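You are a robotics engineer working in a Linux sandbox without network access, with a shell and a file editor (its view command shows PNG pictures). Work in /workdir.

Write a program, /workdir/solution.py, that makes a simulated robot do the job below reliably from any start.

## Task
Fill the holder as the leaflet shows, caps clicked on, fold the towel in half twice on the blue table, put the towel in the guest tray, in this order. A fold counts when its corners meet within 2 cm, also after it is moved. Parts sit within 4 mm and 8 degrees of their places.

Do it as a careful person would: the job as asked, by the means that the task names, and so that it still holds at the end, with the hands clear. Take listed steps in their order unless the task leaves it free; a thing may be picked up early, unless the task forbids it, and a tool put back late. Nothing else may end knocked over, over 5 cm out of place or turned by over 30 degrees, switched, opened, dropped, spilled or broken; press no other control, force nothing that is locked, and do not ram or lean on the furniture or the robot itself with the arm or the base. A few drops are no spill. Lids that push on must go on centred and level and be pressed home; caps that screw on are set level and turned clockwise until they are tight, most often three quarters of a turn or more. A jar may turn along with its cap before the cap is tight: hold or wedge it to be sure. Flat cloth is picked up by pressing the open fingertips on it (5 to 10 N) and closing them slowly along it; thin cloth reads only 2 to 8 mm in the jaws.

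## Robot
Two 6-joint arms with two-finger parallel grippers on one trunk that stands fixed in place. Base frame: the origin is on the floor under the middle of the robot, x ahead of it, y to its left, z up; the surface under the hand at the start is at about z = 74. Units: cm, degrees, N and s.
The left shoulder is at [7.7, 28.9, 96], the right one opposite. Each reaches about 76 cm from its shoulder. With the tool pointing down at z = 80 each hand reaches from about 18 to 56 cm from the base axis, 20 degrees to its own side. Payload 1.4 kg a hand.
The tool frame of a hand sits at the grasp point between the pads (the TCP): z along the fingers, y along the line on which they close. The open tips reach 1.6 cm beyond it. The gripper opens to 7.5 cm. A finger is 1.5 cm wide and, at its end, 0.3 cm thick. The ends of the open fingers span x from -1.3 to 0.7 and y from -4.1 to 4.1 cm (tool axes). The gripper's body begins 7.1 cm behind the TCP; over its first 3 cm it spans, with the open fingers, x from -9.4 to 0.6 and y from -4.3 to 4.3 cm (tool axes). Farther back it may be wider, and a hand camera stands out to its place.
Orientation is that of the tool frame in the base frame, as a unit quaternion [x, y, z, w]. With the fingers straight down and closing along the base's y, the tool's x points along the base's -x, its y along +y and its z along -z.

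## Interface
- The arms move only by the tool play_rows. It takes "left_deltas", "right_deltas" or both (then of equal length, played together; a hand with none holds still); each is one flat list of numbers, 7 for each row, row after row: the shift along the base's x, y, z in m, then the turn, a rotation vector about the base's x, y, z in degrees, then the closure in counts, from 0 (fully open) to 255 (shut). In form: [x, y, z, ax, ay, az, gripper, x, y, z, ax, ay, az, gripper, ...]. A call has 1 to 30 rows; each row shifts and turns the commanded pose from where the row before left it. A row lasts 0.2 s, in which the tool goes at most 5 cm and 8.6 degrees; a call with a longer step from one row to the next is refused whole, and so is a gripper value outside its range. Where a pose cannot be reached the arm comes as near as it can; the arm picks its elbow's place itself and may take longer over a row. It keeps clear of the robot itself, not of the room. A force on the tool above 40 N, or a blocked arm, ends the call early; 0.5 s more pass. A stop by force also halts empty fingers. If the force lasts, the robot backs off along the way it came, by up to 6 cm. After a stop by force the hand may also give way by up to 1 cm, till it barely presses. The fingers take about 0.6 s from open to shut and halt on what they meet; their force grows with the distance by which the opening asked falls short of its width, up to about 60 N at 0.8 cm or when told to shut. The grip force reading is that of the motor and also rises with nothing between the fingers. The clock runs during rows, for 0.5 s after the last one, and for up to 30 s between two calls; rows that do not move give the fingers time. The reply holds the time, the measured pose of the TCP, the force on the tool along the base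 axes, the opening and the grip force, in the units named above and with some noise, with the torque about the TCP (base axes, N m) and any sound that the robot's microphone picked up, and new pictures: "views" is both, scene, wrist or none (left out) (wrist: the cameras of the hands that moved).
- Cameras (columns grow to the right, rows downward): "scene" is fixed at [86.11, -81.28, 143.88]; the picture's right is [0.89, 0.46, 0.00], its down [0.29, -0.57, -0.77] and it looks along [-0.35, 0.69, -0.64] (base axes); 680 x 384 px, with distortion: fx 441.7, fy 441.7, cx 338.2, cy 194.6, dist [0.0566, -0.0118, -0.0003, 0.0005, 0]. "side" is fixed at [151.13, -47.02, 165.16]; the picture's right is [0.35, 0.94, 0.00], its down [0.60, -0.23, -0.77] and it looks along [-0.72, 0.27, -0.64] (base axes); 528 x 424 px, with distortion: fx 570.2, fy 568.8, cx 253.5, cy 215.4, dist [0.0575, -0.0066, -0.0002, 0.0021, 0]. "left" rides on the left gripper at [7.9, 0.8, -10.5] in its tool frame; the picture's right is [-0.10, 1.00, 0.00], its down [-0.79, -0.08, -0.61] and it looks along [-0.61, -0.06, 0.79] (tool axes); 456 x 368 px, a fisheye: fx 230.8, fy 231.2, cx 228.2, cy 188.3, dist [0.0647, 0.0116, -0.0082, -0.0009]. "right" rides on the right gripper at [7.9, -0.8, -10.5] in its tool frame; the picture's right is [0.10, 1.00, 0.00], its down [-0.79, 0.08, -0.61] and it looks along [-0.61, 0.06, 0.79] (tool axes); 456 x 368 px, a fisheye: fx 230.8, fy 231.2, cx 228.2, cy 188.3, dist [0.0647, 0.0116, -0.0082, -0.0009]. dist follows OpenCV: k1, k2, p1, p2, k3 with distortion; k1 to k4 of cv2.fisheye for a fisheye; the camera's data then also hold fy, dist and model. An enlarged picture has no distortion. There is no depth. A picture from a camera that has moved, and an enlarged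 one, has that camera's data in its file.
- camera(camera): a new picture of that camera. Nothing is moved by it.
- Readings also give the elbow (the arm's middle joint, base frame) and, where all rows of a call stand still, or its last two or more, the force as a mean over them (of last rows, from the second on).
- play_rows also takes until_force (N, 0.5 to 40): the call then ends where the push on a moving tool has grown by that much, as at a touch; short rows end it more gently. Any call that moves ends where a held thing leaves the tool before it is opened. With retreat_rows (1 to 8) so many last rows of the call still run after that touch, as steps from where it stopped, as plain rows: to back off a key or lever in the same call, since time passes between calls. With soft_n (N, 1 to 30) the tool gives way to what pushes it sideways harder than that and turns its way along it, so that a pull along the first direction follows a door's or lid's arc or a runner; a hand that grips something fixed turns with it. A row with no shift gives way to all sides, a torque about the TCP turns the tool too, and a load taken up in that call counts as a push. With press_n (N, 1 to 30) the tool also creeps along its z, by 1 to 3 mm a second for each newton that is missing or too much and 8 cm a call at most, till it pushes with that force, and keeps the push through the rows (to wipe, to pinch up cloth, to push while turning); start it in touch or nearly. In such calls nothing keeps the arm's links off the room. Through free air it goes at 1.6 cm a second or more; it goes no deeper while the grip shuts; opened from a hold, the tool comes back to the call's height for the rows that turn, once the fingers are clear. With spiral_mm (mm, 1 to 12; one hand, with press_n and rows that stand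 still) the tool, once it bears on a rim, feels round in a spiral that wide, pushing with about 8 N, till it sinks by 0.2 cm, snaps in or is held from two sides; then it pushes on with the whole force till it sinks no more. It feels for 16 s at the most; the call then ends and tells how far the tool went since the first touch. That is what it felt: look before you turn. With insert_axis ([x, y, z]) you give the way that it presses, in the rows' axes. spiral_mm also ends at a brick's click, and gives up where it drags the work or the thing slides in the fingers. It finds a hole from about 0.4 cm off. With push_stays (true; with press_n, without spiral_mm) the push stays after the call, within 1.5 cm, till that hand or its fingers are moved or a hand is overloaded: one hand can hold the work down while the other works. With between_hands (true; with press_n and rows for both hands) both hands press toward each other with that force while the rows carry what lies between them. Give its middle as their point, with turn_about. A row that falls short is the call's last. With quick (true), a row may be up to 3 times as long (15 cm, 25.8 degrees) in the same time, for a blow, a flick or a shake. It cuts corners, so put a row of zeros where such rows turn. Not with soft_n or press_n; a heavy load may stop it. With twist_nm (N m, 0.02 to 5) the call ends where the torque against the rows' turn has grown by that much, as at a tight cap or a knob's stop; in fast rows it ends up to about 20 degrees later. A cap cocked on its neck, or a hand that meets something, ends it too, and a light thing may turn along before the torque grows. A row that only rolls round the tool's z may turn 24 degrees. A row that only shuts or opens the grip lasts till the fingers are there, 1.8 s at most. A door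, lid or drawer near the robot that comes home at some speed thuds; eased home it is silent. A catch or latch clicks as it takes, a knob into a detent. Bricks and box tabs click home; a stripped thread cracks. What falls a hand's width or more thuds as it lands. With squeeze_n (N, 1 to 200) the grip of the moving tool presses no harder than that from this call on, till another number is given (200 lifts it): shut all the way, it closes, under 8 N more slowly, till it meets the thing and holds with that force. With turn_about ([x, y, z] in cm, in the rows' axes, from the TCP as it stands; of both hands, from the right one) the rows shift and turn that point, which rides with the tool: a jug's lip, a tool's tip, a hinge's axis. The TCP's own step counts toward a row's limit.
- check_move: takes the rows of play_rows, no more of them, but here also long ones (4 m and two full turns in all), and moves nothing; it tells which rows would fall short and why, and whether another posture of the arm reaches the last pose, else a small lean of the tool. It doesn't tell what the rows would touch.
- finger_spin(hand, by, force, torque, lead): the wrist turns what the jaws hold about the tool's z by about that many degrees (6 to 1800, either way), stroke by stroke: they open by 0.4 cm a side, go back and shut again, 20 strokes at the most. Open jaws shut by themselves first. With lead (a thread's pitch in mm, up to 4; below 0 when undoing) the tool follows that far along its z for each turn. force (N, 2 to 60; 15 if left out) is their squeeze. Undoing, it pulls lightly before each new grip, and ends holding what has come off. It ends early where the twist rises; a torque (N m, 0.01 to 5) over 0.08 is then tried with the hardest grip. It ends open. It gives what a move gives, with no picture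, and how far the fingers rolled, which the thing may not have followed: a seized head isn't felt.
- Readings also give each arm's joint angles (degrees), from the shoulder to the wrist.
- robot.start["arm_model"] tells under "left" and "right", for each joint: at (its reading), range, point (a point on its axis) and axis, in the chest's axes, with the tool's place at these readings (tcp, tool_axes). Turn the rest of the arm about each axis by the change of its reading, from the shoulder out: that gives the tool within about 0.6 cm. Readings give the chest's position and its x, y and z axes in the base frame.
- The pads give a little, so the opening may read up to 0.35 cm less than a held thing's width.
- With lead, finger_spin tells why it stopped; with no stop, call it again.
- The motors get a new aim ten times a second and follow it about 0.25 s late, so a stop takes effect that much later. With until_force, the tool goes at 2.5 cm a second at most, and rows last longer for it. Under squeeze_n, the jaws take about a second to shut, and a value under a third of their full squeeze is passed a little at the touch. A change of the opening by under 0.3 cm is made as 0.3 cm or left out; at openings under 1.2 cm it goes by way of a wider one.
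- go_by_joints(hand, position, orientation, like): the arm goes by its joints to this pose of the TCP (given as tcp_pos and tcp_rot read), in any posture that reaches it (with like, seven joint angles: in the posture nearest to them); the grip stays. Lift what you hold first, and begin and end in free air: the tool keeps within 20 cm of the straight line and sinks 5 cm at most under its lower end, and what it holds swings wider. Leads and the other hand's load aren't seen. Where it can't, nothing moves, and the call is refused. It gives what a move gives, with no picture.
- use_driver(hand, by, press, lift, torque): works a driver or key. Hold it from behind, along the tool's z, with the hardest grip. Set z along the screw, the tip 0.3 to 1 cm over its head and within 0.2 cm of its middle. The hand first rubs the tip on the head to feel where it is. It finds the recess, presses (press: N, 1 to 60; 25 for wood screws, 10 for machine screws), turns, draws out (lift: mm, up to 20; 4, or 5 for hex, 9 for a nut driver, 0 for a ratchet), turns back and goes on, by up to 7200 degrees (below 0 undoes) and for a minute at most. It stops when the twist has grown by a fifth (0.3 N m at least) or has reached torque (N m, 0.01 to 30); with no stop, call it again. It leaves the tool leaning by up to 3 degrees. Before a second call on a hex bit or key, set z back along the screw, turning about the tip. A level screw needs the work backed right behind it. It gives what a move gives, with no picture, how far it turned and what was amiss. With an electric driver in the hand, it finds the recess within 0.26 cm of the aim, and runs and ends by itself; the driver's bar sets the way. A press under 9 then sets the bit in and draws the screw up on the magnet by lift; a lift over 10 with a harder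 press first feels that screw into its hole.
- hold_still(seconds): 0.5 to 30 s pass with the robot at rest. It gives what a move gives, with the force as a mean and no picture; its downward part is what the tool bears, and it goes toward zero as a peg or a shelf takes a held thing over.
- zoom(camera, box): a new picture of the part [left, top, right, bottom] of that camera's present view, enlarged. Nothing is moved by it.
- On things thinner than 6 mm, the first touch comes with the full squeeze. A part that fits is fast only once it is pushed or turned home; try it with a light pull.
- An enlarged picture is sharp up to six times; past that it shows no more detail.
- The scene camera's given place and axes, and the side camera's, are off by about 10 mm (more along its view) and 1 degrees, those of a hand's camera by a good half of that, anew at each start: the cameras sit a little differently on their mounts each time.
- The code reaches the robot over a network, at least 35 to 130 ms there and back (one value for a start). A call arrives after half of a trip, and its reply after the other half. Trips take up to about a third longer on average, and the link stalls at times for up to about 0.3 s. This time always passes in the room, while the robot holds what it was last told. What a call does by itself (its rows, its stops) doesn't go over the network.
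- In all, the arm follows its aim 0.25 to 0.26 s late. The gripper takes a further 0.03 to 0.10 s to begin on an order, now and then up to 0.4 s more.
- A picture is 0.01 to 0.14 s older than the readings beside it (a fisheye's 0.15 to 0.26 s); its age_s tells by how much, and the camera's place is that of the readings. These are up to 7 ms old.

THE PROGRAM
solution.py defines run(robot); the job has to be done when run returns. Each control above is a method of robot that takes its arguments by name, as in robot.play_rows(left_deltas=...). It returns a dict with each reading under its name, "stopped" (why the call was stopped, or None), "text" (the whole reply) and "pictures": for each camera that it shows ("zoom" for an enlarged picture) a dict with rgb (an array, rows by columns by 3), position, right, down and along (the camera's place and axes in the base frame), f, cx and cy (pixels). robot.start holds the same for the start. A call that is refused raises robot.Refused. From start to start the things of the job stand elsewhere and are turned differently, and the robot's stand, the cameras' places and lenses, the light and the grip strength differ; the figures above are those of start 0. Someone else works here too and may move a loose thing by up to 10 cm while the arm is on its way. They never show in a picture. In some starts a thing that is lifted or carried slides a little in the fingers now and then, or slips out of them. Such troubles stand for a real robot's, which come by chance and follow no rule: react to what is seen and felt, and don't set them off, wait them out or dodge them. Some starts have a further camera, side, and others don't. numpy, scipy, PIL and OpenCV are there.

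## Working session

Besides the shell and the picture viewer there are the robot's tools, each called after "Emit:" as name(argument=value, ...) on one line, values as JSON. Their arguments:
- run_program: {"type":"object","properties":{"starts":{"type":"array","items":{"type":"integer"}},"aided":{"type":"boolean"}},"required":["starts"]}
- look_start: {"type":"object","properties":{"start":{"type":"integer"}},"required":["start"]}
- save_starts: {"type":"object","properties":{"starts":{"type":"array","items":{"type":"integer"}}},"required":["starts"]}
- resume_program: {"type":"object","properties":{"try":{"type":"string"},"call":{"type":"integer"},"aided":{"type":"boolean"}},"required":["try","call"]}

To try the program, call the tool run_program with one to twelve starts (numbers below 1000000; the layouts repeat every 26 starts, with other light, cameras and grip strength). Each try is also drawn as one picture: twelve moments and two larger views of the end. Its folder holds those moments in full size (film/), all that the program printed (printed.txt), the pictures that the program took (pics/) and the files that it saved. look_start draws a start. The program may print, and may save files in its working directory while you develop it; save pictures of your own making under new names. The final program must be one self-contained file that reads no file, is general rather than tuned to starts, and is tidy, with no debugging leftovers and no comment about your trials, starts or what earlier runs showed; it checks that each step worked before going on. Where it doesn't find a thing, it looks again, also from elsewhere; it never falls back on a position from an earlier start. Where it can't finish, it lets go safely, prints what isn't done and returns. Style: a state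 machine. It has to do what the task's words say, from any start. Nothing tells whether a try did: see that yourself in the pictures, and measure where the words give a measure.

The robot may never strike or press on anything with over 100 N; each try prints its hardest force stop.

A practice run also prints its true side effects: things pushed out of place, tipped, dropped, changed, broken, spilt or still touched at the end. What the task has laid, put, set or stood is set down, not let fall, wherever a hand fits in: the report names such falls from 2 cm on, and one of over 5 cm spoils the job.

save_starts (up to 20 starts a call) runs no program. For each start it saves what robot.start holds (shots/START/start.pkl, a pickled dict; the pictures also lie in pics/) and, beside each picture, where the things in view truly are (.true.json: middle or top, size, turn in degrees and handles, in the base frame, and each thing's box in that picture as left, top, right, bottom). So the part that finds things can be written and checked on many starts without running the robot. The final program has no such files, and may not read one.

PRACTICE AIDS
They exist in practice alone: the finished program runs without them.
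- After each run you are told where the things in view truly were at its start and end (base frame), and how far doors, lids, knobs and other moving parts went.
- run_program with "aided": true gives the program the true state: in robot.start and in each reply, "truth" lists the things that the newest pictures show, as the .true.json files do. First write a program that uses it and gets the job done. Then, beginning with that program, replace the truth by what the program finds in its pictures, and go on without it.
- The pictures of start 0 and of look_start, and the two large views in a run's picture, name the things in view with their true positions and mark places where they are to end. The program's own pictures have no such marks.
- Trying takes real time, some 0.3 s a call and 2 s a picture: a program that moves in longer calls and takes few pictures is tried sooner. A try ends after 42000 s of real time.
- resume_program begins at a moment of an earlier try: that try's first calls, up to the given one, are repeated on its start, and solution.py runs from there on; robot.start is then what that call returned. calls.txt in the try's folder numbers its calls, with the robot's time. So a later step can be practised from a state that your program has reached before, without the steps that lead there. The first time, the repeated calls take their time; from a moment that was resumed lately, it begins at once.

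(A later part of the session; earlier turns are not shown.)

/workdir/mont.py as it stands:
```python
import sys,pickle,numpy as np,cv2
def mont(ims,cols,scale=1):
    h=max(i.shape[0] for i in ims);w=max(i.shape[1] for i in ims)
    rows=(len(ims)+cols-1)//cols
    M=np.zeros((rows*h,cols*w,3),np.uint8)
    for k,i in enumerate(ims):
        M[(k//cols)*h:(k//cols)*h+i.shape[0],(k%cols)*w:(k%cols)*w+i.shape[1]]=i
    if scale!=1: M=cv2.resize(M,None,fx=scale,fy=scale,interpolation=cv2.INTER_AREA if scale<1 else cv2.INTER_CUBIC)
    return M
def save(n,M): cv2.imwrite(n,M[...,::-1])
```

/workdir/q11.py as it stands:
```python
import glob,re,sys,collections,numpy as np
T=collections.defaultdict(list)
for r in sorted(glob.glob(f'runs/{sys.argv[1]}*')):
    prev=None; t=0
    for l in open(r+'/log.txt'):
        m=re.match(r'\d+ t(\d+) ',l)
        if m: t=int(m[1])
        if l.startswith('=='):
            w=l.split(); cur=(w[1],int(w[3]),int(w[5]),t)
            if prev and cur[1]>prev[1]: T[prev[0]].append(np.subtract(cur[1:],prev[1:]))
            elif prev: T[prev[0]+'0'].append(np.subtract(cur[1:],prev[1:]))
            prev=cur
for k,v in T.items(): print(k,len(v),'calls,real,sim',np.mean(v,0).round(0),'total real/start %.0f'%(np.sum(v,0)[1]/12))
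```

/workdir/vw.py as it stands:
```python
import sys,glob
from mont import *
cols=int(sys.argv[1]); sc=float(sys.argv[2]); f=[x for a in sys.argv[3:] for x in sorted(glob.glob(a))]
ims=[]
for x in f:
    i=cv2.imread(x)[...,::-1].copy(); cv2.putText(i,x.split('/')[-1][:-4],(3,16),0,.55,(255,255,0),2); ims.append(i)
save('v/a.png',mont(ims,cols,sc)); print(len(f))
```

Emit:
run_program(starts=[150,151,152,153,156,157,158,161,162,163,165,167], aided=true)

```text
start 150: the program ran to its end; ended at 1035 s after 582 calls; force stops 1, the hardest at 40 N; side effects: none; picture: runs/062_start150/film.png
truly, at the start (base frame, cm): mini shampoo bottle middle [59.1, 41.6, 77.6], turned 65.0 degrees; mini hair oil bottle middle [55.9, 30.5, 77.6], turned 135.0 degrees; mini body wash bottle middle [59.1, 17.7, 77.6], turned 123.0 degrees; mini lotion bottle middle [32.5, 9.7, 77.6], turned -116.0 degrees; talc shaker middle [50.0, 22.9, 77.3], turned -6.0 degrees; bottle cap middle [40.1, 33.2, 74.8], turned 152.0 degrees; bottle cap middle [48.7, 10.3, 74.8], turned -142.0 degrees; bottle cap middle [39.1, 13.4, 74.8], turned -148.0 degrees; bottle cap middle [45.5, 39.3, 74.8], turned 54.0 degrees; towel middle [34.4, -8.2, 76.4], its own corners [[36.9, 1.5, 74.3], [29.3, -9.7, 74.3], [27.1, -12.3, 78.8], [44.4, -0.4, 74.5]], 23% lying open; blue table top [59.0, -2.0, 74.0], turned -90.0 degrees; tray top [56.3, -43.2, 74.5], turned -105.0 degrees; bottle holder middle [57.5, -2.0, 75.2], turned -90.0 degrees
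truly, at the end (base frame, cm): mini shampoo bottle middle [57.4, 9.3, 78.4], turned 16.0 degrees; mini hair oil bottle middle [57.5, 3.6, 78.4], turned 93.0 degrees; mini body wash bottle middle [57.4, -2.0, 78.4], turned 105.0 degrees; mini lotion bottle middle [57.4, -7.7, 78.4], turned -115.0 degrees; talc shaker middle [57.5, -13.3, 78.1], turned -37.0 degrees; bottle cap middle [57.4, 9.3, 81.9], turned 127.0 degrees; bottle cap middle [57.4, -2.0, 81.9], turned 175.0 degrees; bottle cap middle [57.4, -7.7, 81.9], turned -176.0 degrees; bottle cap middle [57.5, 3.6, 81.9], turned 15.0 degrees; towel middle [46.8, 28.2, 74.7], its own corners [[43.5, 49.5, 74.4], [38.1, 10.3, 74.7], [41.7, 7.3, 74.8], [41.8, 46.6, 75.2]], 53% lying open; tray top [56.3, -43.2, 74.5], turned -105.0 degrees; leaflet middle [80.2, 11.3, 87.3], turned -94.0 degrees; bottle holder middle [57.5, -2.0, 75.2], turned -90.0 degrees
Setback in stow: the hands stopped: stopped in row 6 (left hand): the held thing left the tool; the commanded pose is now the measured one.
RuntimeError: time cap

start 151: the program ran to its end; ended at 938 s after 580 calls; force stops 3, the hardest at 63 N; side effects: none; picture: runs/062_start151/film.png
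truly, at the start (base frame, cm): mini shampoo bottle middle [65.0, 15.1, 77.6], turned 95.0 degrees; mini hair oil bottle middle [32.2, 14.4, 77.6], turned 63.0 degrees; mini body wash bottle middle [47.0, 11.3, 77.6], turned -71.0 degrees; mini lotion bottle middle [45.2, 27.6, 77.6], turned -152.0 degrees; talc shaker middle [35.9, 34.2, 77.3], turned 153.0 degrees; bottle cap middle [52.1, 12.8, 74.8], turned -72.0 degrees; bottle cap middle [64.8, 20.1, 74.8], turned 69.0 degrees; bottle cap middle [37.7, 18.8, 74.8], turned -171.0 degrees; bottle cap middle [25.1, 27.8, 74.8], turned 61.0 degrees; towel middle [32.5, -11.8, 76.3], its own corners [[35.4, -2.6, 74.3], [27.5, -13.0, 74.3], [22.8, -17.2, 77.1], [41.8, -3.4, 74.3]], 23% lying open; blue table top [54.0, -7.0, 74.0], turned -90.0 degrees; tray top [43.6, -44.2, 74.5], turned -92.0 degrees; bottle holder middle [52.5, -7.0, 75.2], turned -90.0 degrees; leaflet middle [71.4, -13.1, 87.3], turned -95.0 degrees; guest tray middle [43.6, -44.2, 75.4], turned -92.0 degrees
truly, at the end (base frame, cm): mini shampoo bottle middle [52.4, 4.4, 78.4], turned 74.0 degrees; mini hair oil bottle middle [52.5, -1.4, 78.4], turned 45.0 degrees; mini body wash bottle middle [52.4, -6.9, 78.4], turned -70.0 degrees; mini lotion bottle middle [52.4, -12.5, 78.4], turned 169.0 degrees; talc shaker middle [52.4, -18.2, 78.1], turned 126.0 degrees; bottle cap middle [52.4, -6.9, 81.9], turned -89.0 degrees; bottle cap middle [52.5, -1.4, 81.9], turned 46.0 degrees; bottle cap middle [52.4, -12.5, 81.9], turned 153.0 degrees; bottle cap middle [52.4, 4.4, 81.9], turned 102.0 degrees; towel middle [51.1, 33.9, 75.0], its own corners [[37.4, 39.4, 74.7], [60.9, 13.0, 74.3], [44.3, 22.3, 74.3], [46.7, 56.7, 74.3]], 50%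 lying open; blue table top [54.0, -7.0, 74.0], turned -90.0 degrees; tray top [43.6, -44.2, 74.5], turned -92.0 degrees; guest tray middle [43.6, -44.2, 75.4], turned -92.0 degrees; bottle holder middle [52.5, -7.0, 75.2], turned -90.0 degrees
Setback in pick: the cap is not as it was seen before.
Setback in put: the cap does not go into its place.
RuntimeError: time cap

start 152: the program ran to its end; ended at 1146 s after 620 calls; force stops 1, the hardest at 46 N; side effects: none; picture: runs/062_start152/film.png
truly, at the start (base frame, cm): mini shampoo bottle middle [42.3, 26.1, 77.6], turned 59.0 degrees; mini hair oil bottle middle [43.4, 36.1, 77.6], turned 115.0 degrees; mini body wash bottle middle [31.2, 13.5, 77.6], turned -23.0 degrees; mini lotion bottle middle [35.2, 34.0, 77.6], turned 50.0 degrees; talc shaker middle [37.2, 17.2, 77.3], turned 14.0 degrees; bottle cap middle [22.3, 21.0, 74.8], turned -13.0 degrees; bottle cap middle [21.9, 36.5, 74.8], turned 140.0 degrees; bottle cap middle [20.2, 8.9, 74.8], turned 11.0 degrees; bottle cap middle [21.3, -0.1, 74.8], turned 116.0 degrees; towel middle [33.7, -10.0, 76.6], its own corners [[34.3, -0.1, 74.3], [28.2, -11.3, 74.3], [25.1, -14.5, 78.3], [42.1, -1.0, 74.3]], 23% lying open; blue table top [49.0, -2.0, 74.0], turned -90.0 degrees; tray top [44.0, -30.3, 74.5], turned -91.0 degrees; bottle holder middle [47.5, -2.0, 75.2], turned -90.0 degrees; guest tray middle [44.0, -30.3, 75.4], turned -91.0 degrees; leaflet middle [64.8, 5.8, 87.3], turned -93.0 degrees
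truly, at the end (base frame, cm): mini shampoo bottle middle [47.6, 9.1, 78.4], turned -21.0 degrees; mini hair oil bottle middle [47.5, 3.7, 78.4], turned 29.0 degrees; mini body wash bottle middle [47.7, -2.1, 78.4], turned -18.0 degrees; mini lotion bottle middle [47.4, -7.5, 78.4], turned 0.0 degrees; talc shaker middle [47.4, -13.3, 78.1], turned -20.0 degrees; bottle cap middle [47.7, -2.1, 81.9], turned 38.0 degrees; bottle cap middle [47.5, 3.7, 81.9], turned -171.0 degrees; bottle cap middle [47.6, 9.1, 81.9], turned 115.0 degrees; bottle cap middle [47.4, -7.5, 81.9], turned -9.0 degrees; towel middle [33.5, -3.0, 75.6], its own corners [[27.2, -13.3, 74.9], [36.6, -10.7, 74.3], [29.9, -11.9, 74.3], [25.9, -13.3, 74.4]], 27% lying open; blue table top [49.0, -2.0, 74.0], turned -90.0 degrees; tray top [44.0, -30.3, 74.5], turned -91.0 degrees; guest tray middle [44.0, -30.3, 75.4], turned -91.0 degrees
Setback in fold_lengthwise: the right arm cannot reach that pose.

start 153: the program ran to its end; ended at 1169 s after 694 calls; force stops 4, the hardest at 59 N; side effects: none; picture: runs/062_start153/film.png
truly, at the start (base frame, cm): mini shampoo bottle middle [32.4, 33.0, 77.6], turned 179.0 degrees; mini hair oil bottle middle [39.1, 36.2, 77.6], turned -83.0 degrees; mini body wash bottle middle [55.9, 29.2, 77.6], turned 79.0 degrees; mini lotion bottle middle [30.3, 14.0, 77.6], turned -5.0 degrees; talc shaker middle [49.4, 47.9, 77.3], turned -7.0 degrees; bottle cap middle [29.4, 45.1, 74.8], turned 132.0 degrees; bottle cap middle [61.4, 44.2, 74.8], turned -119.0 degrees; bottle cap middle [39.0, 21.9, 74.8], turned -24.0 degrees; bottle cap middle [48.2, 29.0, 74.8], turned 142.0 degrees; towel middle [36.0, 3.6, 76.3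], its own corners [[34.2, 12.9, 74.3], [32.3, -0.4, 74.3], [30.6, -5.0, 76.2], [40.2, 15.9, 74.3]], 23% lying open; blue table top [59.0, 8.0, 74.0], turned -90.0 degrees; tray top [54.6, -32.6, 74.5], turned -109.0 degrees; bottle holder middle [57.5, 8.0, 75.2], turned -90.0 degrees
truly, at the end (base frame, cm): mini shampoo bottle middle [57.4, 19.4, 78.4], turned 117.0 degrees; mini hair oil bottle middle [57.6, 13.5, 78.4], turned -142.0 degrees; mini body wash bottle middle [57.5, 8.0, 78.4], turned 42.0 degrees; mini lotion bottle middle [57.5, 2.4, 78.4], turned 16.0 degrees; talc shaker middle [57.6, -3.3, 78.1], turned -62.0 degrees; bottle cap middle [57.4, 19.4, 81.9], turned 57.0 degrees; bottle cap middle [57.5, 8.0, 81.9], turned -157.0 degrees; bottle cap middle [57.6, 13.5, 81.9], turned -28.0 degrees; bottle cap middle [57.5, 2.4, 81.9], turned 116.0 degrees; towel middle [54.3, -31.9, 75.7], its own corners [[48.8, -24.4, 74.8], [45.8, -22.9, 75.7], [45.4, -23.0, 74.8], [47.7, -24.0, 75.1]], 27% lying open; blue table top [59.0, 8.0, 74.0], turned -90.0 degrees; tray top [54.6, -32.6, 74.5], turned -109.0 degrees; guest tray middle [54.6, -32.6, 75.4], turned -109.0 degrees
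Setback in stow: the hands stopped: stopped in row 3 (right hand): the force on the tool passed its limit at 59 N (the readings are from after the stop); the commanded pose is now the measured one.
RuntimeError: time cap

start 156: the program ran to its end; ended at 1057 s after 572 calls; force stops 0; side effects: none; picture: runs/062_start156/film.png
truly, at the start (base frame, cm): mini shampoo bottle middle [22.2, 4.5, 77.6], turned -44.0 degrees; mini hair oil bottle middle [37.7, 16.0, 77.6], turned 0.0 degrees; mini body wash bottle middle [39.8, 27.1, 77.6], turned 13.0 degrees; mini lotion bottle middle [32.6, -6.4, 77.6], turned -63.0 degrees; talc shaker middle [45.0, 12.4, 77.3], turned -27.0 degrees; bottle cap middle [21.5, 10.8, 74.8], turned -145.0 degrees; bottle cap middle [32.0, 6.0, 74.8], turned -31.0 degrees; bottle cap middle [32.2, 20.5, 74.8], turned -26.0 degrees; bottle cap middle [46.5, 3.4, 74.8], turned 89.0 degrees; towel middle [53.1, -16.4, 76.1], its own corners [[44.6, -13.7, 74.3], [55.3, -21.4, 74.3], [56.1, -24.1, 77.1], [46.2, -5.3, 74.3]], 24% lying open; blue table top [64.3, 4.9, 74.0], turned -45.0 degrees; tray top [75.0, -30.8, 74.5], turned -31.0 degrees; bottle holder middle [63.3, 3.9, 75.2], turned -45.0 degrees; leaflet middle [72.7, 30.7, 87.3], turned -45.0 degrees
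truly, at the end (base frame, cm): mini shampoo bottle middle [55.4, 11.9, 78.4], turned 104.0 degrees; mini hair oil bottle middle [59.3, 8.0, 78.4], turned 2.0 degrees; mini body wash bottle middle [63.3, 3.9, 78.4], turned -6.0 degrees; mini lotion bottle middle [67.4, 0.0, 78.4], turned -81.0 degrees; talc shaker middle [71.3, -4.0, 78.1], turned -52.0 degrees; bottle cap middle [55.4, 11.9, 81.9], turned -94.0 degrees; bottle cap middle [67.4, 0.0, 81.9], turned -59.0 degrees; bottle cap middle [59.3, 8.0, 81.9], turned -13.0 degrees; bottle cap middle [63.3, 3.9, 81.9], turned 98.0 degrees; towel middle [50.7, -5.2, 75.0], its own corners [[61.6, -21.8, 74.3], [41.9, -2.5, 74.3], [31.1, 1.3, 74.3], [61.6, -21.6, 75.0]], 45% lying open; blue table top [64.3, 4.9, 74.0], turned -45.0 degrees; tray top [75.0, -30.8, 74.5], turned -31.0 degrees; bottle holder middle [63.3, 3.9, 75.2], turned -45.0 degrees; guest tray middle [75.0, -30.8, 75.4], turned -31.0 degrees
Setback in put: the left arm stopped: stopped in row 7 (left hand): the held thing left the tool; the commanded pose is now the measured one.
RuntimeError: time cap

start 157: the program ran to its end; ended at 1039 s after 586 calls; force stops 2, the hardest at 51 N; side effects: none; picture: runs/062_start157/film.png
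truly, at the start (base frame, cm): mini shampoo bottle middle [39.1, 24.1, 77.6], turned 162.0 degrees; mini hair oil bottle middle [45.8, 20.2, 77.6], turned -49.0 degrees; mini body wash bottle middle [63.1, 29.2, 77.6], turned 98.0 degrees; mini lotion bottle middle [47.6, 12.4, 77.6], turned -126.0 degrees; talc shaker middle [62.0, 17.7, 77.3], turned 94.0 degrees; bottle cap middle [56.7, 24.6, 74.8], turned -175.0 degrees; bottle cap middle [47.8, 29.5, 74.8], turned -65.0 degrees; bottle cap middle [49.9, 39.3, 74.8], turned -116.0 degrees; bottle cap middle [41.1, 12.0, 74.8], turned -56.0 degrees; towel middle [38.3, -8.0, 76.2], its own corners [[33.3, 1.0, 74.3], [35.7, -12.7, 74.3], [36.0, -19.7, 76.2], [40.3, 4.4, 74.3]], 25% lying open; blue table top [59.0, -2.0, 74.0], turned -90.0 degrees; tray top [43.5, -34.5, 74.5], turned -79.0 degrees; guest tray middle [43.5, -34.5, 75.4], turned -79.0 degrees; bottle holder middle [57.5, -2.0, 75.2], turned -90.0 degrees
truly, at the end (base frame, cm): mini shampoo bottle middle [57.4, 9.3, 78.4], turned 120.0 degrees; mini hair oil bottle middle [57.4, 3.7, 78.4], turned -79.0 degrees; mini body wash bottle middle [57.5, -2.0, 78.4], turned 67.0 degrees; mini lotion bottle middle [57.5, -7.7, 78.4], turned 175.0 degrees; talc shaker middle [57.6, -13.3, 78.1], turned 81.0 degrees; bottle cap middle [57.5, -2.0, 81.9], turned 159.0 degrees; bottle cap middle [57.4, 3.7, 81.9], turned -91.0 degrees; bottle cap middle [57.4, 9.3, 81.9], turned -149.0 degrees; bottle cap middle [57.5, -7.7, 81.9], turned -83.0 degrees; towel middle [48.5, 24.4, 75.3], its own corners [[47.4, -0.1, 74.9], [42.3, 34.6, 75.0], [48.0, 47.5, 75.4], [50.6, 20.1, 74.2]], 35% lying open; blue table top [59.0, -2.0, 74.0], turned -90.0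 degrees; tray top [43.5, -34.5, 74.5], turned -79.0 degrees; bottle holder middle [57.5, -2.0, 75.2], turned -90.0 degrees; guest tray middle [43.5, -34.5, 75.4], turned -79.0 degrees; leaflet middle [81.0, -0.1, 87.3], turned -83.0 degrees
Setback in spread_out: the towel has slipped from the fingers.
RuntimeError: time cap

start 158: the program ran to its end; ended at 927 s after 533 calls; force stops 0; side effects: none; picture: runs/062_start158/film.png
truly, at the start (base frame, cm): mini shampoo bottle middle [41.1, 31.4, 77.6], turned 142.0 degrees; mini hair oil bottle middle [34.6, 44.3, 77.6], turned 103.0 degrees; mini body wash bottle middle [54.0, 56.1, 77.6], turned 42.0 degrees; mini lotion bottle middle [27.9, 45.7, 77.6], turned -70.0 degrees; talc shaker middle [40.2, 38.6, 77.3], turned 101.0 degrees; bottle cap middle [54.5, 44.8, 74.8], turned 1.0 degrees; bottle cap middle [65.0, 42.8, 74.8], turned 104.0 degrees; bottle cap middle [53.5, 38.2, 74.8], turned 4.0 degrees; bottle cap middle [47.5, 35.4, 74.8], turned 57.0 degrees; towel middle [43.0, 13.5, 76.1], its own corners [[44.4, 22.6, 74.3], [38.2, 10.8, 74.3], [36.0, 10.0, 77.1], [52.5, 21.3, 74.4]], 23% lying open; blue table top [59.0, 18.0, 74.0], turned -90.0 degrees; tray top [45.3, -10.5, 74.5], turned -93.0 degrees; guest tray middle [45.3, -10.5, 75.4], turned -93.0 degrees; bottle holder middle [57.5, 18.0, 75.2], turned -90.0 degrees
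truly, at the end (base frame, cm): mini shampoo bottle middle [57.5, 29.3, 78.4], turned 95.0 degrees; mini hair oil bottle middle [57.5, 23.7, 78.4], turned 24.0 degrees; mini body wash bottle middle [57.4, 18.1, 78.4], turned -30.0 degrees; mini lotion bottle middle [57.4, 12.5, 78.4], turned -111.0 degrees; talc shaker middle [57.6, 6.8, 78.1], turned 77.0 degrees; bottle cap middle [57.4, 12.5, 81.9], turned -35.0 degrees; bottle cap middle [57.5, 29.3, 81.9], turned 91.0 degrees; bottle cap middle [57.4, 18.1, 81.9], turned 11.0 degrees; bottle cap middle [57.5, 23.7, 81.9], turned 30.0 degrees; towel middle [48.6, 26.5, 75.1], its own corners [[41.1, 7.7, 74.3], [47.8, 45.7, 74.3], [48.4, 46.2, 74.3], [48.2, 6.8, 74.3]], 40% lying open; blue table top [59.0, 18.0, 74.0], turned -90.0 degrees; tray top [45.3, -10.5, 74.5], turned -93.0 degrees; bottle holder middle [57.5, 18.0, 75.2], turned -90.0 degrees
Setback in pick: the cap is not as it was seen before.
Setback in spread_out: the hands stopped: stopped in row 24 (right hand): the held thing left the tool; the commanded pose is now the measured one.
RuntimeError: time cap

start 161: the program ran to its end; ended at 1019 s after 598 calls; force stops 1, the hardest at 59 N; side effects: none; picture: runs/062_start161/film.png
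truly, at the start (base frame, cm): mini shampoo bottle middle [62.9, 23.8, 77.6], turned -33.0 degrees; mini hair oil bottle middle [49.2, -2.2, 77.6], turned -1.0 degrees; mini body wash bottle middle [61.0, 8.9, 77.6], turned 176.0 degrees; mini lotion bottle middle [37.8, 15.1, 77.6], turned 175.0 degrees; talc shaker middle [49.3, 23.8, 77.3], turned -138.0 degrees; bottle cap middle [42.3, 2.0, 74.8], turned -66.0 degrees; bottle cap middle [57.3, 14.8, 74.8], turned -147.0 degrees; bottle cap middle [29.3, -1.4, 74.8], turned 117.0 degrees; bottle cap middle [42.4, 20.4, 74.8], turned -88.0 degrees; towel middle [39.8, -16.1, 76.1], its own corners [[42.7, -7.1, 74.3], [34.6, -17.9, 74.3], [32.4, -18.2, 76.8], [50.1, -9.1, 74.5]], 24% lying open; blue table top [59.0, -12.0, 74.0], turned -90.0 degrees; tray top [48.1, -41.3, 74.5], turned -102.0 degrees; bottle holder middle [57.5, -12.0, 75.2], turned -90.0 degrees; guest tray middle [48.1, -41.3, 75.4], turned -102.0 degrees
truly, at the end (base frame, cm): mini shampoo bottle middle [57.4, -0.7, 78.4], turned -58.0 degrees; mini hair oil bottle middle [57.4, -6.3, 78.4], turned 0.0 degrees; mini body wash bottle middle [57.4, -12.1, 78.4], turned 173.0 degrees; mini lotion bottle middle [57.5, -17.5, 78.4], turned 89.0 degrees; talc shaker middle [57.5, -23.1, 78.1], turned 164.0 degrees; bottle cap middle [57.5, -17.5, 81.9], turned -93.0 degrees; bottle cap middle [57.4, -0.7, 81.9], turned -161.0 degrees; bottle cap middle [57.4, -12.1, 81.9], turned 66.0 degrees; bottle cap middle [57.4, -6.3, 81.9], turned -108.0 degrees; towel middle [55.6, 29.7, 75.3], its own corners [[50.5, 35.8, 77.7], [57.1, 7.6, 74.3], [65.2, 18.2, 74.3], [51.7, 52.6, 75.7]], 39% lying open; blue table top [59.0, -12.0, 74.0],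 turned -90.0 degrees; tray top [48.1, -41.3, 74.5], turned -102.0 degrees; bottle holder middle [57.5, -12.0, 75.2], turned -90.0 degrees; leaflet middle [79.7, -5.6, 87.3], turned -99.0 degrees; guest tray middle [48.1, -41.3, 75.4], turned -102.0 degrees
RuntimeError: time cap

start 162: the program ran to its end; ended at 1095 s after 619 calls; force stops 1, the hardest at 40 N; side effects: none; picture: runs/062_start162/film.png
truly, at the start (base frame, cm): mini shampoo bottle middle [47.7, 12.6, 77.6], turned 77.0 degrees; mini hair oil bottle middle [50.3, -3.4, 77.6], turned 110.0 degrees; mini body wash bottle middle [56.1, 30.5, 77.6], turned 128.0 degrees; mini lotion bottle middle [55.2, 11.6, 77.6], turned -19.0 degrees; talc shaker middle [28.8, 6.5, 77.3], turned 2.0 degrees; bottle cap middle [58.2, 5.9, 74.8], turned -74.0 degrees; bottle cap middle [32.8, -2.3, 74.8], turned -29.0 degrees; bottle cap middle [36.0, 9.8, 74.8], turned -11.0 degrees; bottle cap middle [42.2, 20.2, 74.8], turned 7.0 degrees; towel middle [44.4, -16.5, 76.4], its own corners [[41.8, -7.2, 74.3], [39.3, -19.4, 74.3], [37.8, -23.8, 77.9], [48.5, -4.7, 74.3]], 24% lying open; blue table top [59.0, -12.0, 74.0], turned -90.0 degrees; tray top [49.1, -52.2, 74.5], turned -106.0 degrees; bottle holder middle [57.5, -12.0, 75.2], turned -90.0 degrees
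truly, at the end (base frame, cm): mini shampoo bottle middle [57.5, -0.8, 78.4], turned 75.0 degrees; mini hair oil bottle middle [57.5, -6.5, 78.4], turned 80.0 degrees; mini body wash bottle middle [57.6, -12.0, 78.4], turned 90.0 degrees; mini lotion bottle middle [57.5, -17.5, 78.4], turned -45.0 degrees; talc shaker middle [57.6, -23.1, 78.1], turned -50.0 degrees; bottle cap middle [57.5, -0.8, 81.9], turned -37.0 degrees; bottle cap middle [57.6, -12.0, 81.9], turned -74.0 degrees; bottle cap middle [57.5, -17.5, 81.9], turned -50.0 degrees; bottle cap middle [57.5, -6.5, 81.9], turned -46.0 degrees; towel middle [53.2, 24.5, 75.0], its own corners [[49.1, 46.4, 74.8], [63.8, 10.2, 76.9], [47.1, 3.0, 74.3], [46.9, 28.5, 75.8]], 44% lying open; blue table top [59.0, -12.0, 74.0], turned -90.0 degrees; tray top [49.1, -52.2, 74.5], turned -106.0 degrees; bottle holder middle [57.5, -12.0, 75.2], turned -90.0 degrees; guest tray middle [49.1, -52.2, 75.4], turned -106.0 degrees; leaflet middle [78.5, -5.0, 87.3], turned -81.0 degrees
Setback in put: the cap does not snap onto the shampoo.
Setback in put: the cap does not snap onto the shampoo.
RuntimeError: time cap

start 163: the program ran to its end; ended at 970 s after 601 calls; force stops 1, the hardest at 52 N; side effects: none; picture: runs/062_start163/film.png
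truly, at the start (base frame, cm): mini shampoo bottle middle [40.4, 33.3, 77.6], turned 161.0 degrees; mini hair oil bottle middle [38.5, 55.8, 77.6], turned 54.0 degrees; mini body wash bottle middle [30.6, 24.4, 77.6], turned 17.0 degrees; mini lotion bottle middle [43.6, 42.8, 77.6], turned -162.0 degrees; talc shaker middle [31.8, 41.4, 77.3], turned -5.0 degrees; bottle cap middle [35.8, 22.4, 74.8], turned -46.0 degrees; bottle cap middle [21.2, 40.0, 74.8], turned -19.0 degrees; bottle cap middle [43.9, 27.1, 74.8], turned 70.0 degrees; bottle cap middle [25.4, 28.1, 74.8], turned -24.0 degrees; towel middle [52.0, 6.1, 76.2], its own corners [[44.9, 13.0, 74.3], [50.3, 0.8, 74.3], [52.0, -3.6, 76.5], [50.2, 18.1, 74.3]], 24% lying open; blue table top [64.3, 26.2, 74.0], turned -45.0 degrees; tray top [75.7, -10.7, 74.5], turned -36.0 degrees; bottle holder middle [63.3, 25.1, 75.2], turned -45.0 degrees
truly, at the end (base frame, cm): mini shampoo bottle middle [55.3, 33.0, 78.4], turned 113.0 degrees; mini hair oil bottle middle [59.2, 29.1, 78.4], turned -1.0 degrees; mini body wash bottle middle [63.3, 25.2, 78.4], turned 58.0 degrees; mini lotion bottle middle [67.4, 21.1, 78.4], turned 171.0 degrees; talc shaker middle [71.2, 17.2, 78.1], turned -73.0 degrees; bottle cap middle [63.3, 25.2, 81.9], turned -36.0 degrees; bottle cap middle [55.3, 33.0, 81.9], turned 56.0 degrees; bottle cap middle [67.4, 21.1, 81.9], turned 66.0 degrees; bottle cap middle [59.2, 29.1, 81.9], turned 44.0 degrees; towel middle [73.7, -11.1, 76.0], its own corners [[64.0, -18.7, 77.7], [65.9, -16.3, 74.8], [65.6, -16.8, 75.8], [64.1, -19.1, 77.3]], 27% lying open; blue table top [64.3, 26.2, 74.0], turned -45.0 degrees; tray top [75.7, -10.7, 74.5], turned -36.0 degrees;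 guest tray middle [75.7, -10.7, 75.4], turned -36.0 degrees
Setback in fold_lengthwise: the right arm cannot reach that pose.
Setback in fold_lengthwise: the right arm cannot reach that pose.
Setback in fold_lengthwise: the right arm cannot reach that pose.
Setback in fold_lengthwise: the hands stopped: stopped in row 3 (right hand): the held thing left the tool; the commanded pose is now the measured one.
Setback in finish: no tip of the towel is within reach.
RuntimeError: time cap

start 165: the program ran to its end; ended at 539 s after 291 calls; force stops 0; side effects: none; picture: runs/062_start165/film.png
truly, at the start (base frame, cm): mini shampoo bottle middle [52.2, 16.8, 77.6], turned 161.0 degrees; mini hair oil bottle middle [68.2, 28.1, 77.6], turned -171.0 degrees; mini body wash bottle middle [55.9, 23.9, 77.6], turned -159.0 degrees; mini lotion bottle middle [36.8, 41.5, 77.6], turned -45.0 degrees; talc shaker middle [66.5, 39.8, 77.3], turned 69.0 degrees; bottle cap middle [40.2, 27.5, 74.8], turned 140.0 degrees; bottle cap middle [46.8, 25.1, 74.8], turned 162.0 degrees; bottle cap middle [35.2, 32.8, 74.8], turned -22.0 degrees; bottle cap middle [50.5, 37.2, 74.8], turned -179.0 degrees; towel middle [44.9, -0.2, 76.2], its own corners [[40.5, 7.6, 74.3], [42.4, -5.3, 74.3], [42.3, -8.3, 78.3], [47.5, 12.1, 74.4]], 23% lying open; blue table top [64.0, 3.0, 74.0], turned -90.0 degrees; tray top [49.3, -31.7, 74.5], turned -68.0 degrees; guest tray middle [49.3, -31.7, 75.4], turned -68.0 degrees; bottle holder middle [62.5, 3.0, 75.2], turned -90.0 degrees
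truly, at the end (base frame, cm): mini shampoo bottle middle [64.6, 14.3, 80.0], turned 157.0 degrees; mini hair oil bottle middle [62.0, 10.2, 78.0], turned 178.0 degrees; mini body wash bottle middle [64.0, 4.5, 78.0], turned 137.0 degrees; mini lotion bottle middle [61.5, -3.6, 80.0], turned -76.0 degrees; talc shaker middle [35.6, -11.6, 77.3], turned 35.0 degrees; bottle cap middle [40.2, 27.5, 74.8], turned 140.0 degrees; bottle cap middle [46.8, 25.1, 74.8], turned 162.0 degrees; bottle cap middle [35.2, 32.8, 74.8], turned -22.0 degrees; bottle cap middle [50.5, 37.2, 74.8], turned -179.0 degrees; towel middle [44.9, -0.2, 76.2], its own corners [[40.5, 7.6, 74.3], [42.4, -5.3, 74.3], [42.3, -8.3, 78.3], [47.5, 12.1, 74.4]], 23% lying open; blue table top [64.0, 3.0, 74.0], turned -90.0 degrees; tray top [49.3, -31.7, 74.5], turned -68.0 degrees; guest tray middle [49.3, -31.7, 75.4], turned -68.0 degrees
Setback in pick: something holds the right arm back.
Setback in pick: the body wash is not as it was seen before.
Setback in pick: the body wash is not as it was seen before.
Setback in pick: the body wash is not as it was seen before.
Setback in pick: the body wash is not as it was seen before.
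Setback in pick: the body wash is not as it was seen before.
Setback in pick: the body wash is not as it was seen before.
Setback in pick: the hair oil is not as it was seen before.
Setback in choose: there is no way to grip the things that are left.
Setback in choose: there is no way to grip the things that are left.
Not done: the shampoo has no cap on.
Not done: the hair oil has no cap on.
Not done: the body wash has no cap on.
Not done: the lotion has no cap on.
Not done: the talc is not in the holder.
Not done: the towel does not lie folded in the tray; 0 of its 2 folds are made.

start 167: the program ran to its end; ended at 983 s after 560 calls; force stops 0; side effects: none; picture: runs/062_start167/film.png
truly, at the start (base frame, cm): mini shampoo bottle middle [47.9, 29.6, 77.6], turned 35.0 degrees; mini hair oil bottle middle [30.9, 48.5, 77.6], turned -173.0 degrees; mini body wash bottle middle [33.0, 16.1, 77.6], turned -88.0 degrees; mini lotion bottle middle [41.9, 19.9, 77.6], turned -124.0 degrees; talc shaker middle [26.8, 23.8, 77.3], turned 107.0 degrees; bottle cap middle [20.0, 22.1, 74.8], turned 82.0 degrees; bottle cap middle [34.2, 7.4, 74.8], turned 52.0 degrees; bottle cap middle [36.5, 33.7, 74.8], turned -138.0 degrees; bottle cap middle [22.1, 8.8, 74.8], turned -66.0 degrees; towel middle [50.9, -0.7, 76.3], its own corners [[44.9, 6.8, 74.3], [49.6, -5.6, 74.3], [50.2, -9.4, 78.6], [51.9, 12.0, 74.5]], 24% lying open; blue table top [60.8, 15.6, 74.0], turned -45.0 degrees; tray top [74.5, -20.1, 74.5], turned -36.0 degrees; bottle holder middle [59.8, 14.5, 75.2], turned -45.0 degrees
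truly, at the end (base frame, cm): mini shampoo bottle middle [51.8, 22.5, 78.4], turned -4.0 degrees; mini hair oil bottle middle [55.9, 18.4, 78.4], turned 135.0 degrees; mini body wash bottle middle [59.7, 14.5, 78.4], turned -76.0 degrees; mini lotion bottle middle [63.5, 10.5, 78.4], turned -127.0 degrees; talc shaker middle [67.8, 6.5, 78.1], turned 163.0 degrees; bottle cap middle [51.8, 22.5, 81.9], turned 164.0 degrees; bottle cap middle [63.5, 10.5, 81.9], turned 73.0 degrees; bottle cap middle [59.7, 14.5, 81.9], turned -161.0 degrees; bottle cap middle [55.9, 18.4, 81.9], turned 80.0 degrees; towel middle [50.0, 11.8, 75.3], its own corners [[40.7, 14.6, 75.6], [51.2, -5.8, 74.7], [63.7, -5.2, 74.6], [37.0, 21.5, 74.6]], 41% lying open; blue table top [60.8, 15.6, 74.0], turned -45.0 degrees; tray top [74.5, -20.1, 74.5], turned -36.0 degrees; bottle holder middle [59.8, 14.5, 75.2], turned -45.0 degrees; guest tray middle [74.5, -20.1, 75.4], turned -36.0 degrees
RuntimeError: time cap
```

```bash
cd /workdir && python q11.py 062 && python vw.py 13 0.43 'runs/062_start*/t[0-9]*'; python st.py 062 2>&1 | awk '!s[$0]++' | cut -c1-230 | tr -s ' '
```

```text
survey 12 calls,real,sim [26. 47. 43.] total real/start 47
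choose0 181 calls,real,sim [0. 1. 0.] total real/start 22
pick 119 calls,real,sim [ 9. 16. 15.] total real/start 161
put 112 calls,real,sim [12. 32. 17.] total real/start 299
inspect 11 calls,real,sim [10. 17. 16.] total real/start 16
view_towel 115 calls,real,sim [ 8. 17. 15.] total real/start 166
fold_lengthwise0 64 calls,real,sim [0. 0. 0.] total real/start 0
spread_out0 16 calls,real,sim [0. 0. 0.] total real/start 0
shake_out 23 calls,real,sim [ 13. 164.  44.] total real/start 314
spread_out 48 calls,real,sim [ 23. 220.  51.] total real/start 882
fold_lengthwise 19 calls,real,sim [ 26. 171.  44.] total real/start 271
fold_across 10 calls,real,sim [ 20. 134.  28.] total real/start 112
cycles 10 calls,real,sim [ 64. 417.  90.] total real/start 348
undo 8 calls,real,sim [ 6. 13. 14.] total real/start 8
recover0 5 calls,real,sim [0. 0. 0.] total real/start 0
recover 20 calls,real,sim [2. 8. 3.] total real/start 13
replan 3 calls,real,sim [1. 2. 0.] total real/start 0
search 49 calls,real,sim [2. 3. 2.] total real/start 12
stow 2 calls,real,sim [ 24. 208.  42.] total real/start 35
shake_out0 1 calls,real,sim [0. 2. 0.] total real/start 0
115

tart150 405 1: [ 0.2 -0.1] [-0.7 0.5] len 39.7 2: [-0.1 -1.7 0.3] [-0. -1.7 0.8] [0.3 1.4 1. ] [ 0.2 -0.2 2.2] 
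tart151 365 1: [0.5 0.2] [-0.8 1.2] len 39.6 2: [-0.2 -0.9 0.3] [ 0.3 -0.6 0.7] [0.2 1.1 1.4] [0.6 0.6 2.3] 
tart152 566 1: [0.1 0.1] [ 1.6 -1. ] len 38.7 2: [-0.1 -1.4 0.3] [ 0. -1.2 0.9] [1.9 1.1 1.6] [0.4 1.8 0.8] 
tart153 512 1: [0.4 0.2] [-1.7 1.4] len 39.7 2: [-0.1 -1.3 0.3] [ 0.3 -1.1 0.8] [0.8 2. 0.3] [1.2 0.8 2.4] 3: [-0. 1.2 1.1] [-0.3 3.7 0.8] [-0.5 3.3 1.7] 
tart156 443 1: [ 0.2 -0.1] [-0.2 0.7] len 39.8 2: [-0. -1. 0.3] [ 0.1 -1.1 0.8] [-0.1 1.3 0.5] [0.4 0.3 2.4] 
tart157 360 1: [0.1 0.1] [0. 0.6] len 39.6 2: [-0.1 -1.6 0.3] [-0. -1.4 0.8] [-0.1 1.2 0.3] [-0.3 -0.1 2.1] 
tart161 376 1: [0.7 0.4] [-1.2 1.3] len 39.8 2: [-0.2 -1.5 0.3] [ 0.5 -1.1 0.7] [-0.8 1.1 0.4] [-0.2 0.4 2.1] 
tart162 442 1: [0.5 0.2] [-0.6 1.2] len 39.7 2: [-0.1 -1.5 0.3] [ 0.3 -1.3 0.8] [0.1 1.3 0.7] [0.4 0.7 2. ] 
tart163 431 1: [-0. 0.] [-0.7 0.7] len 39.7 2: [-0.3 -1.9 0.3] [-0.4 -2. 0.8] [0. 1.1 0.3] [-0. -0.1 1.5] 3: [-0.1 0.6 1.8] [-0.8 3.2 3.3] [-1. 2.9 3.7] 
tart167 355 1: [ 0.4 -0.2] [-0.1 0.6] len 39.6 2: [ 0.1 -1.4 0.3] [ 0.4 -1.6 0.9] [2.7 1.7 0.3] [2.4 0.4 2.1] 
```

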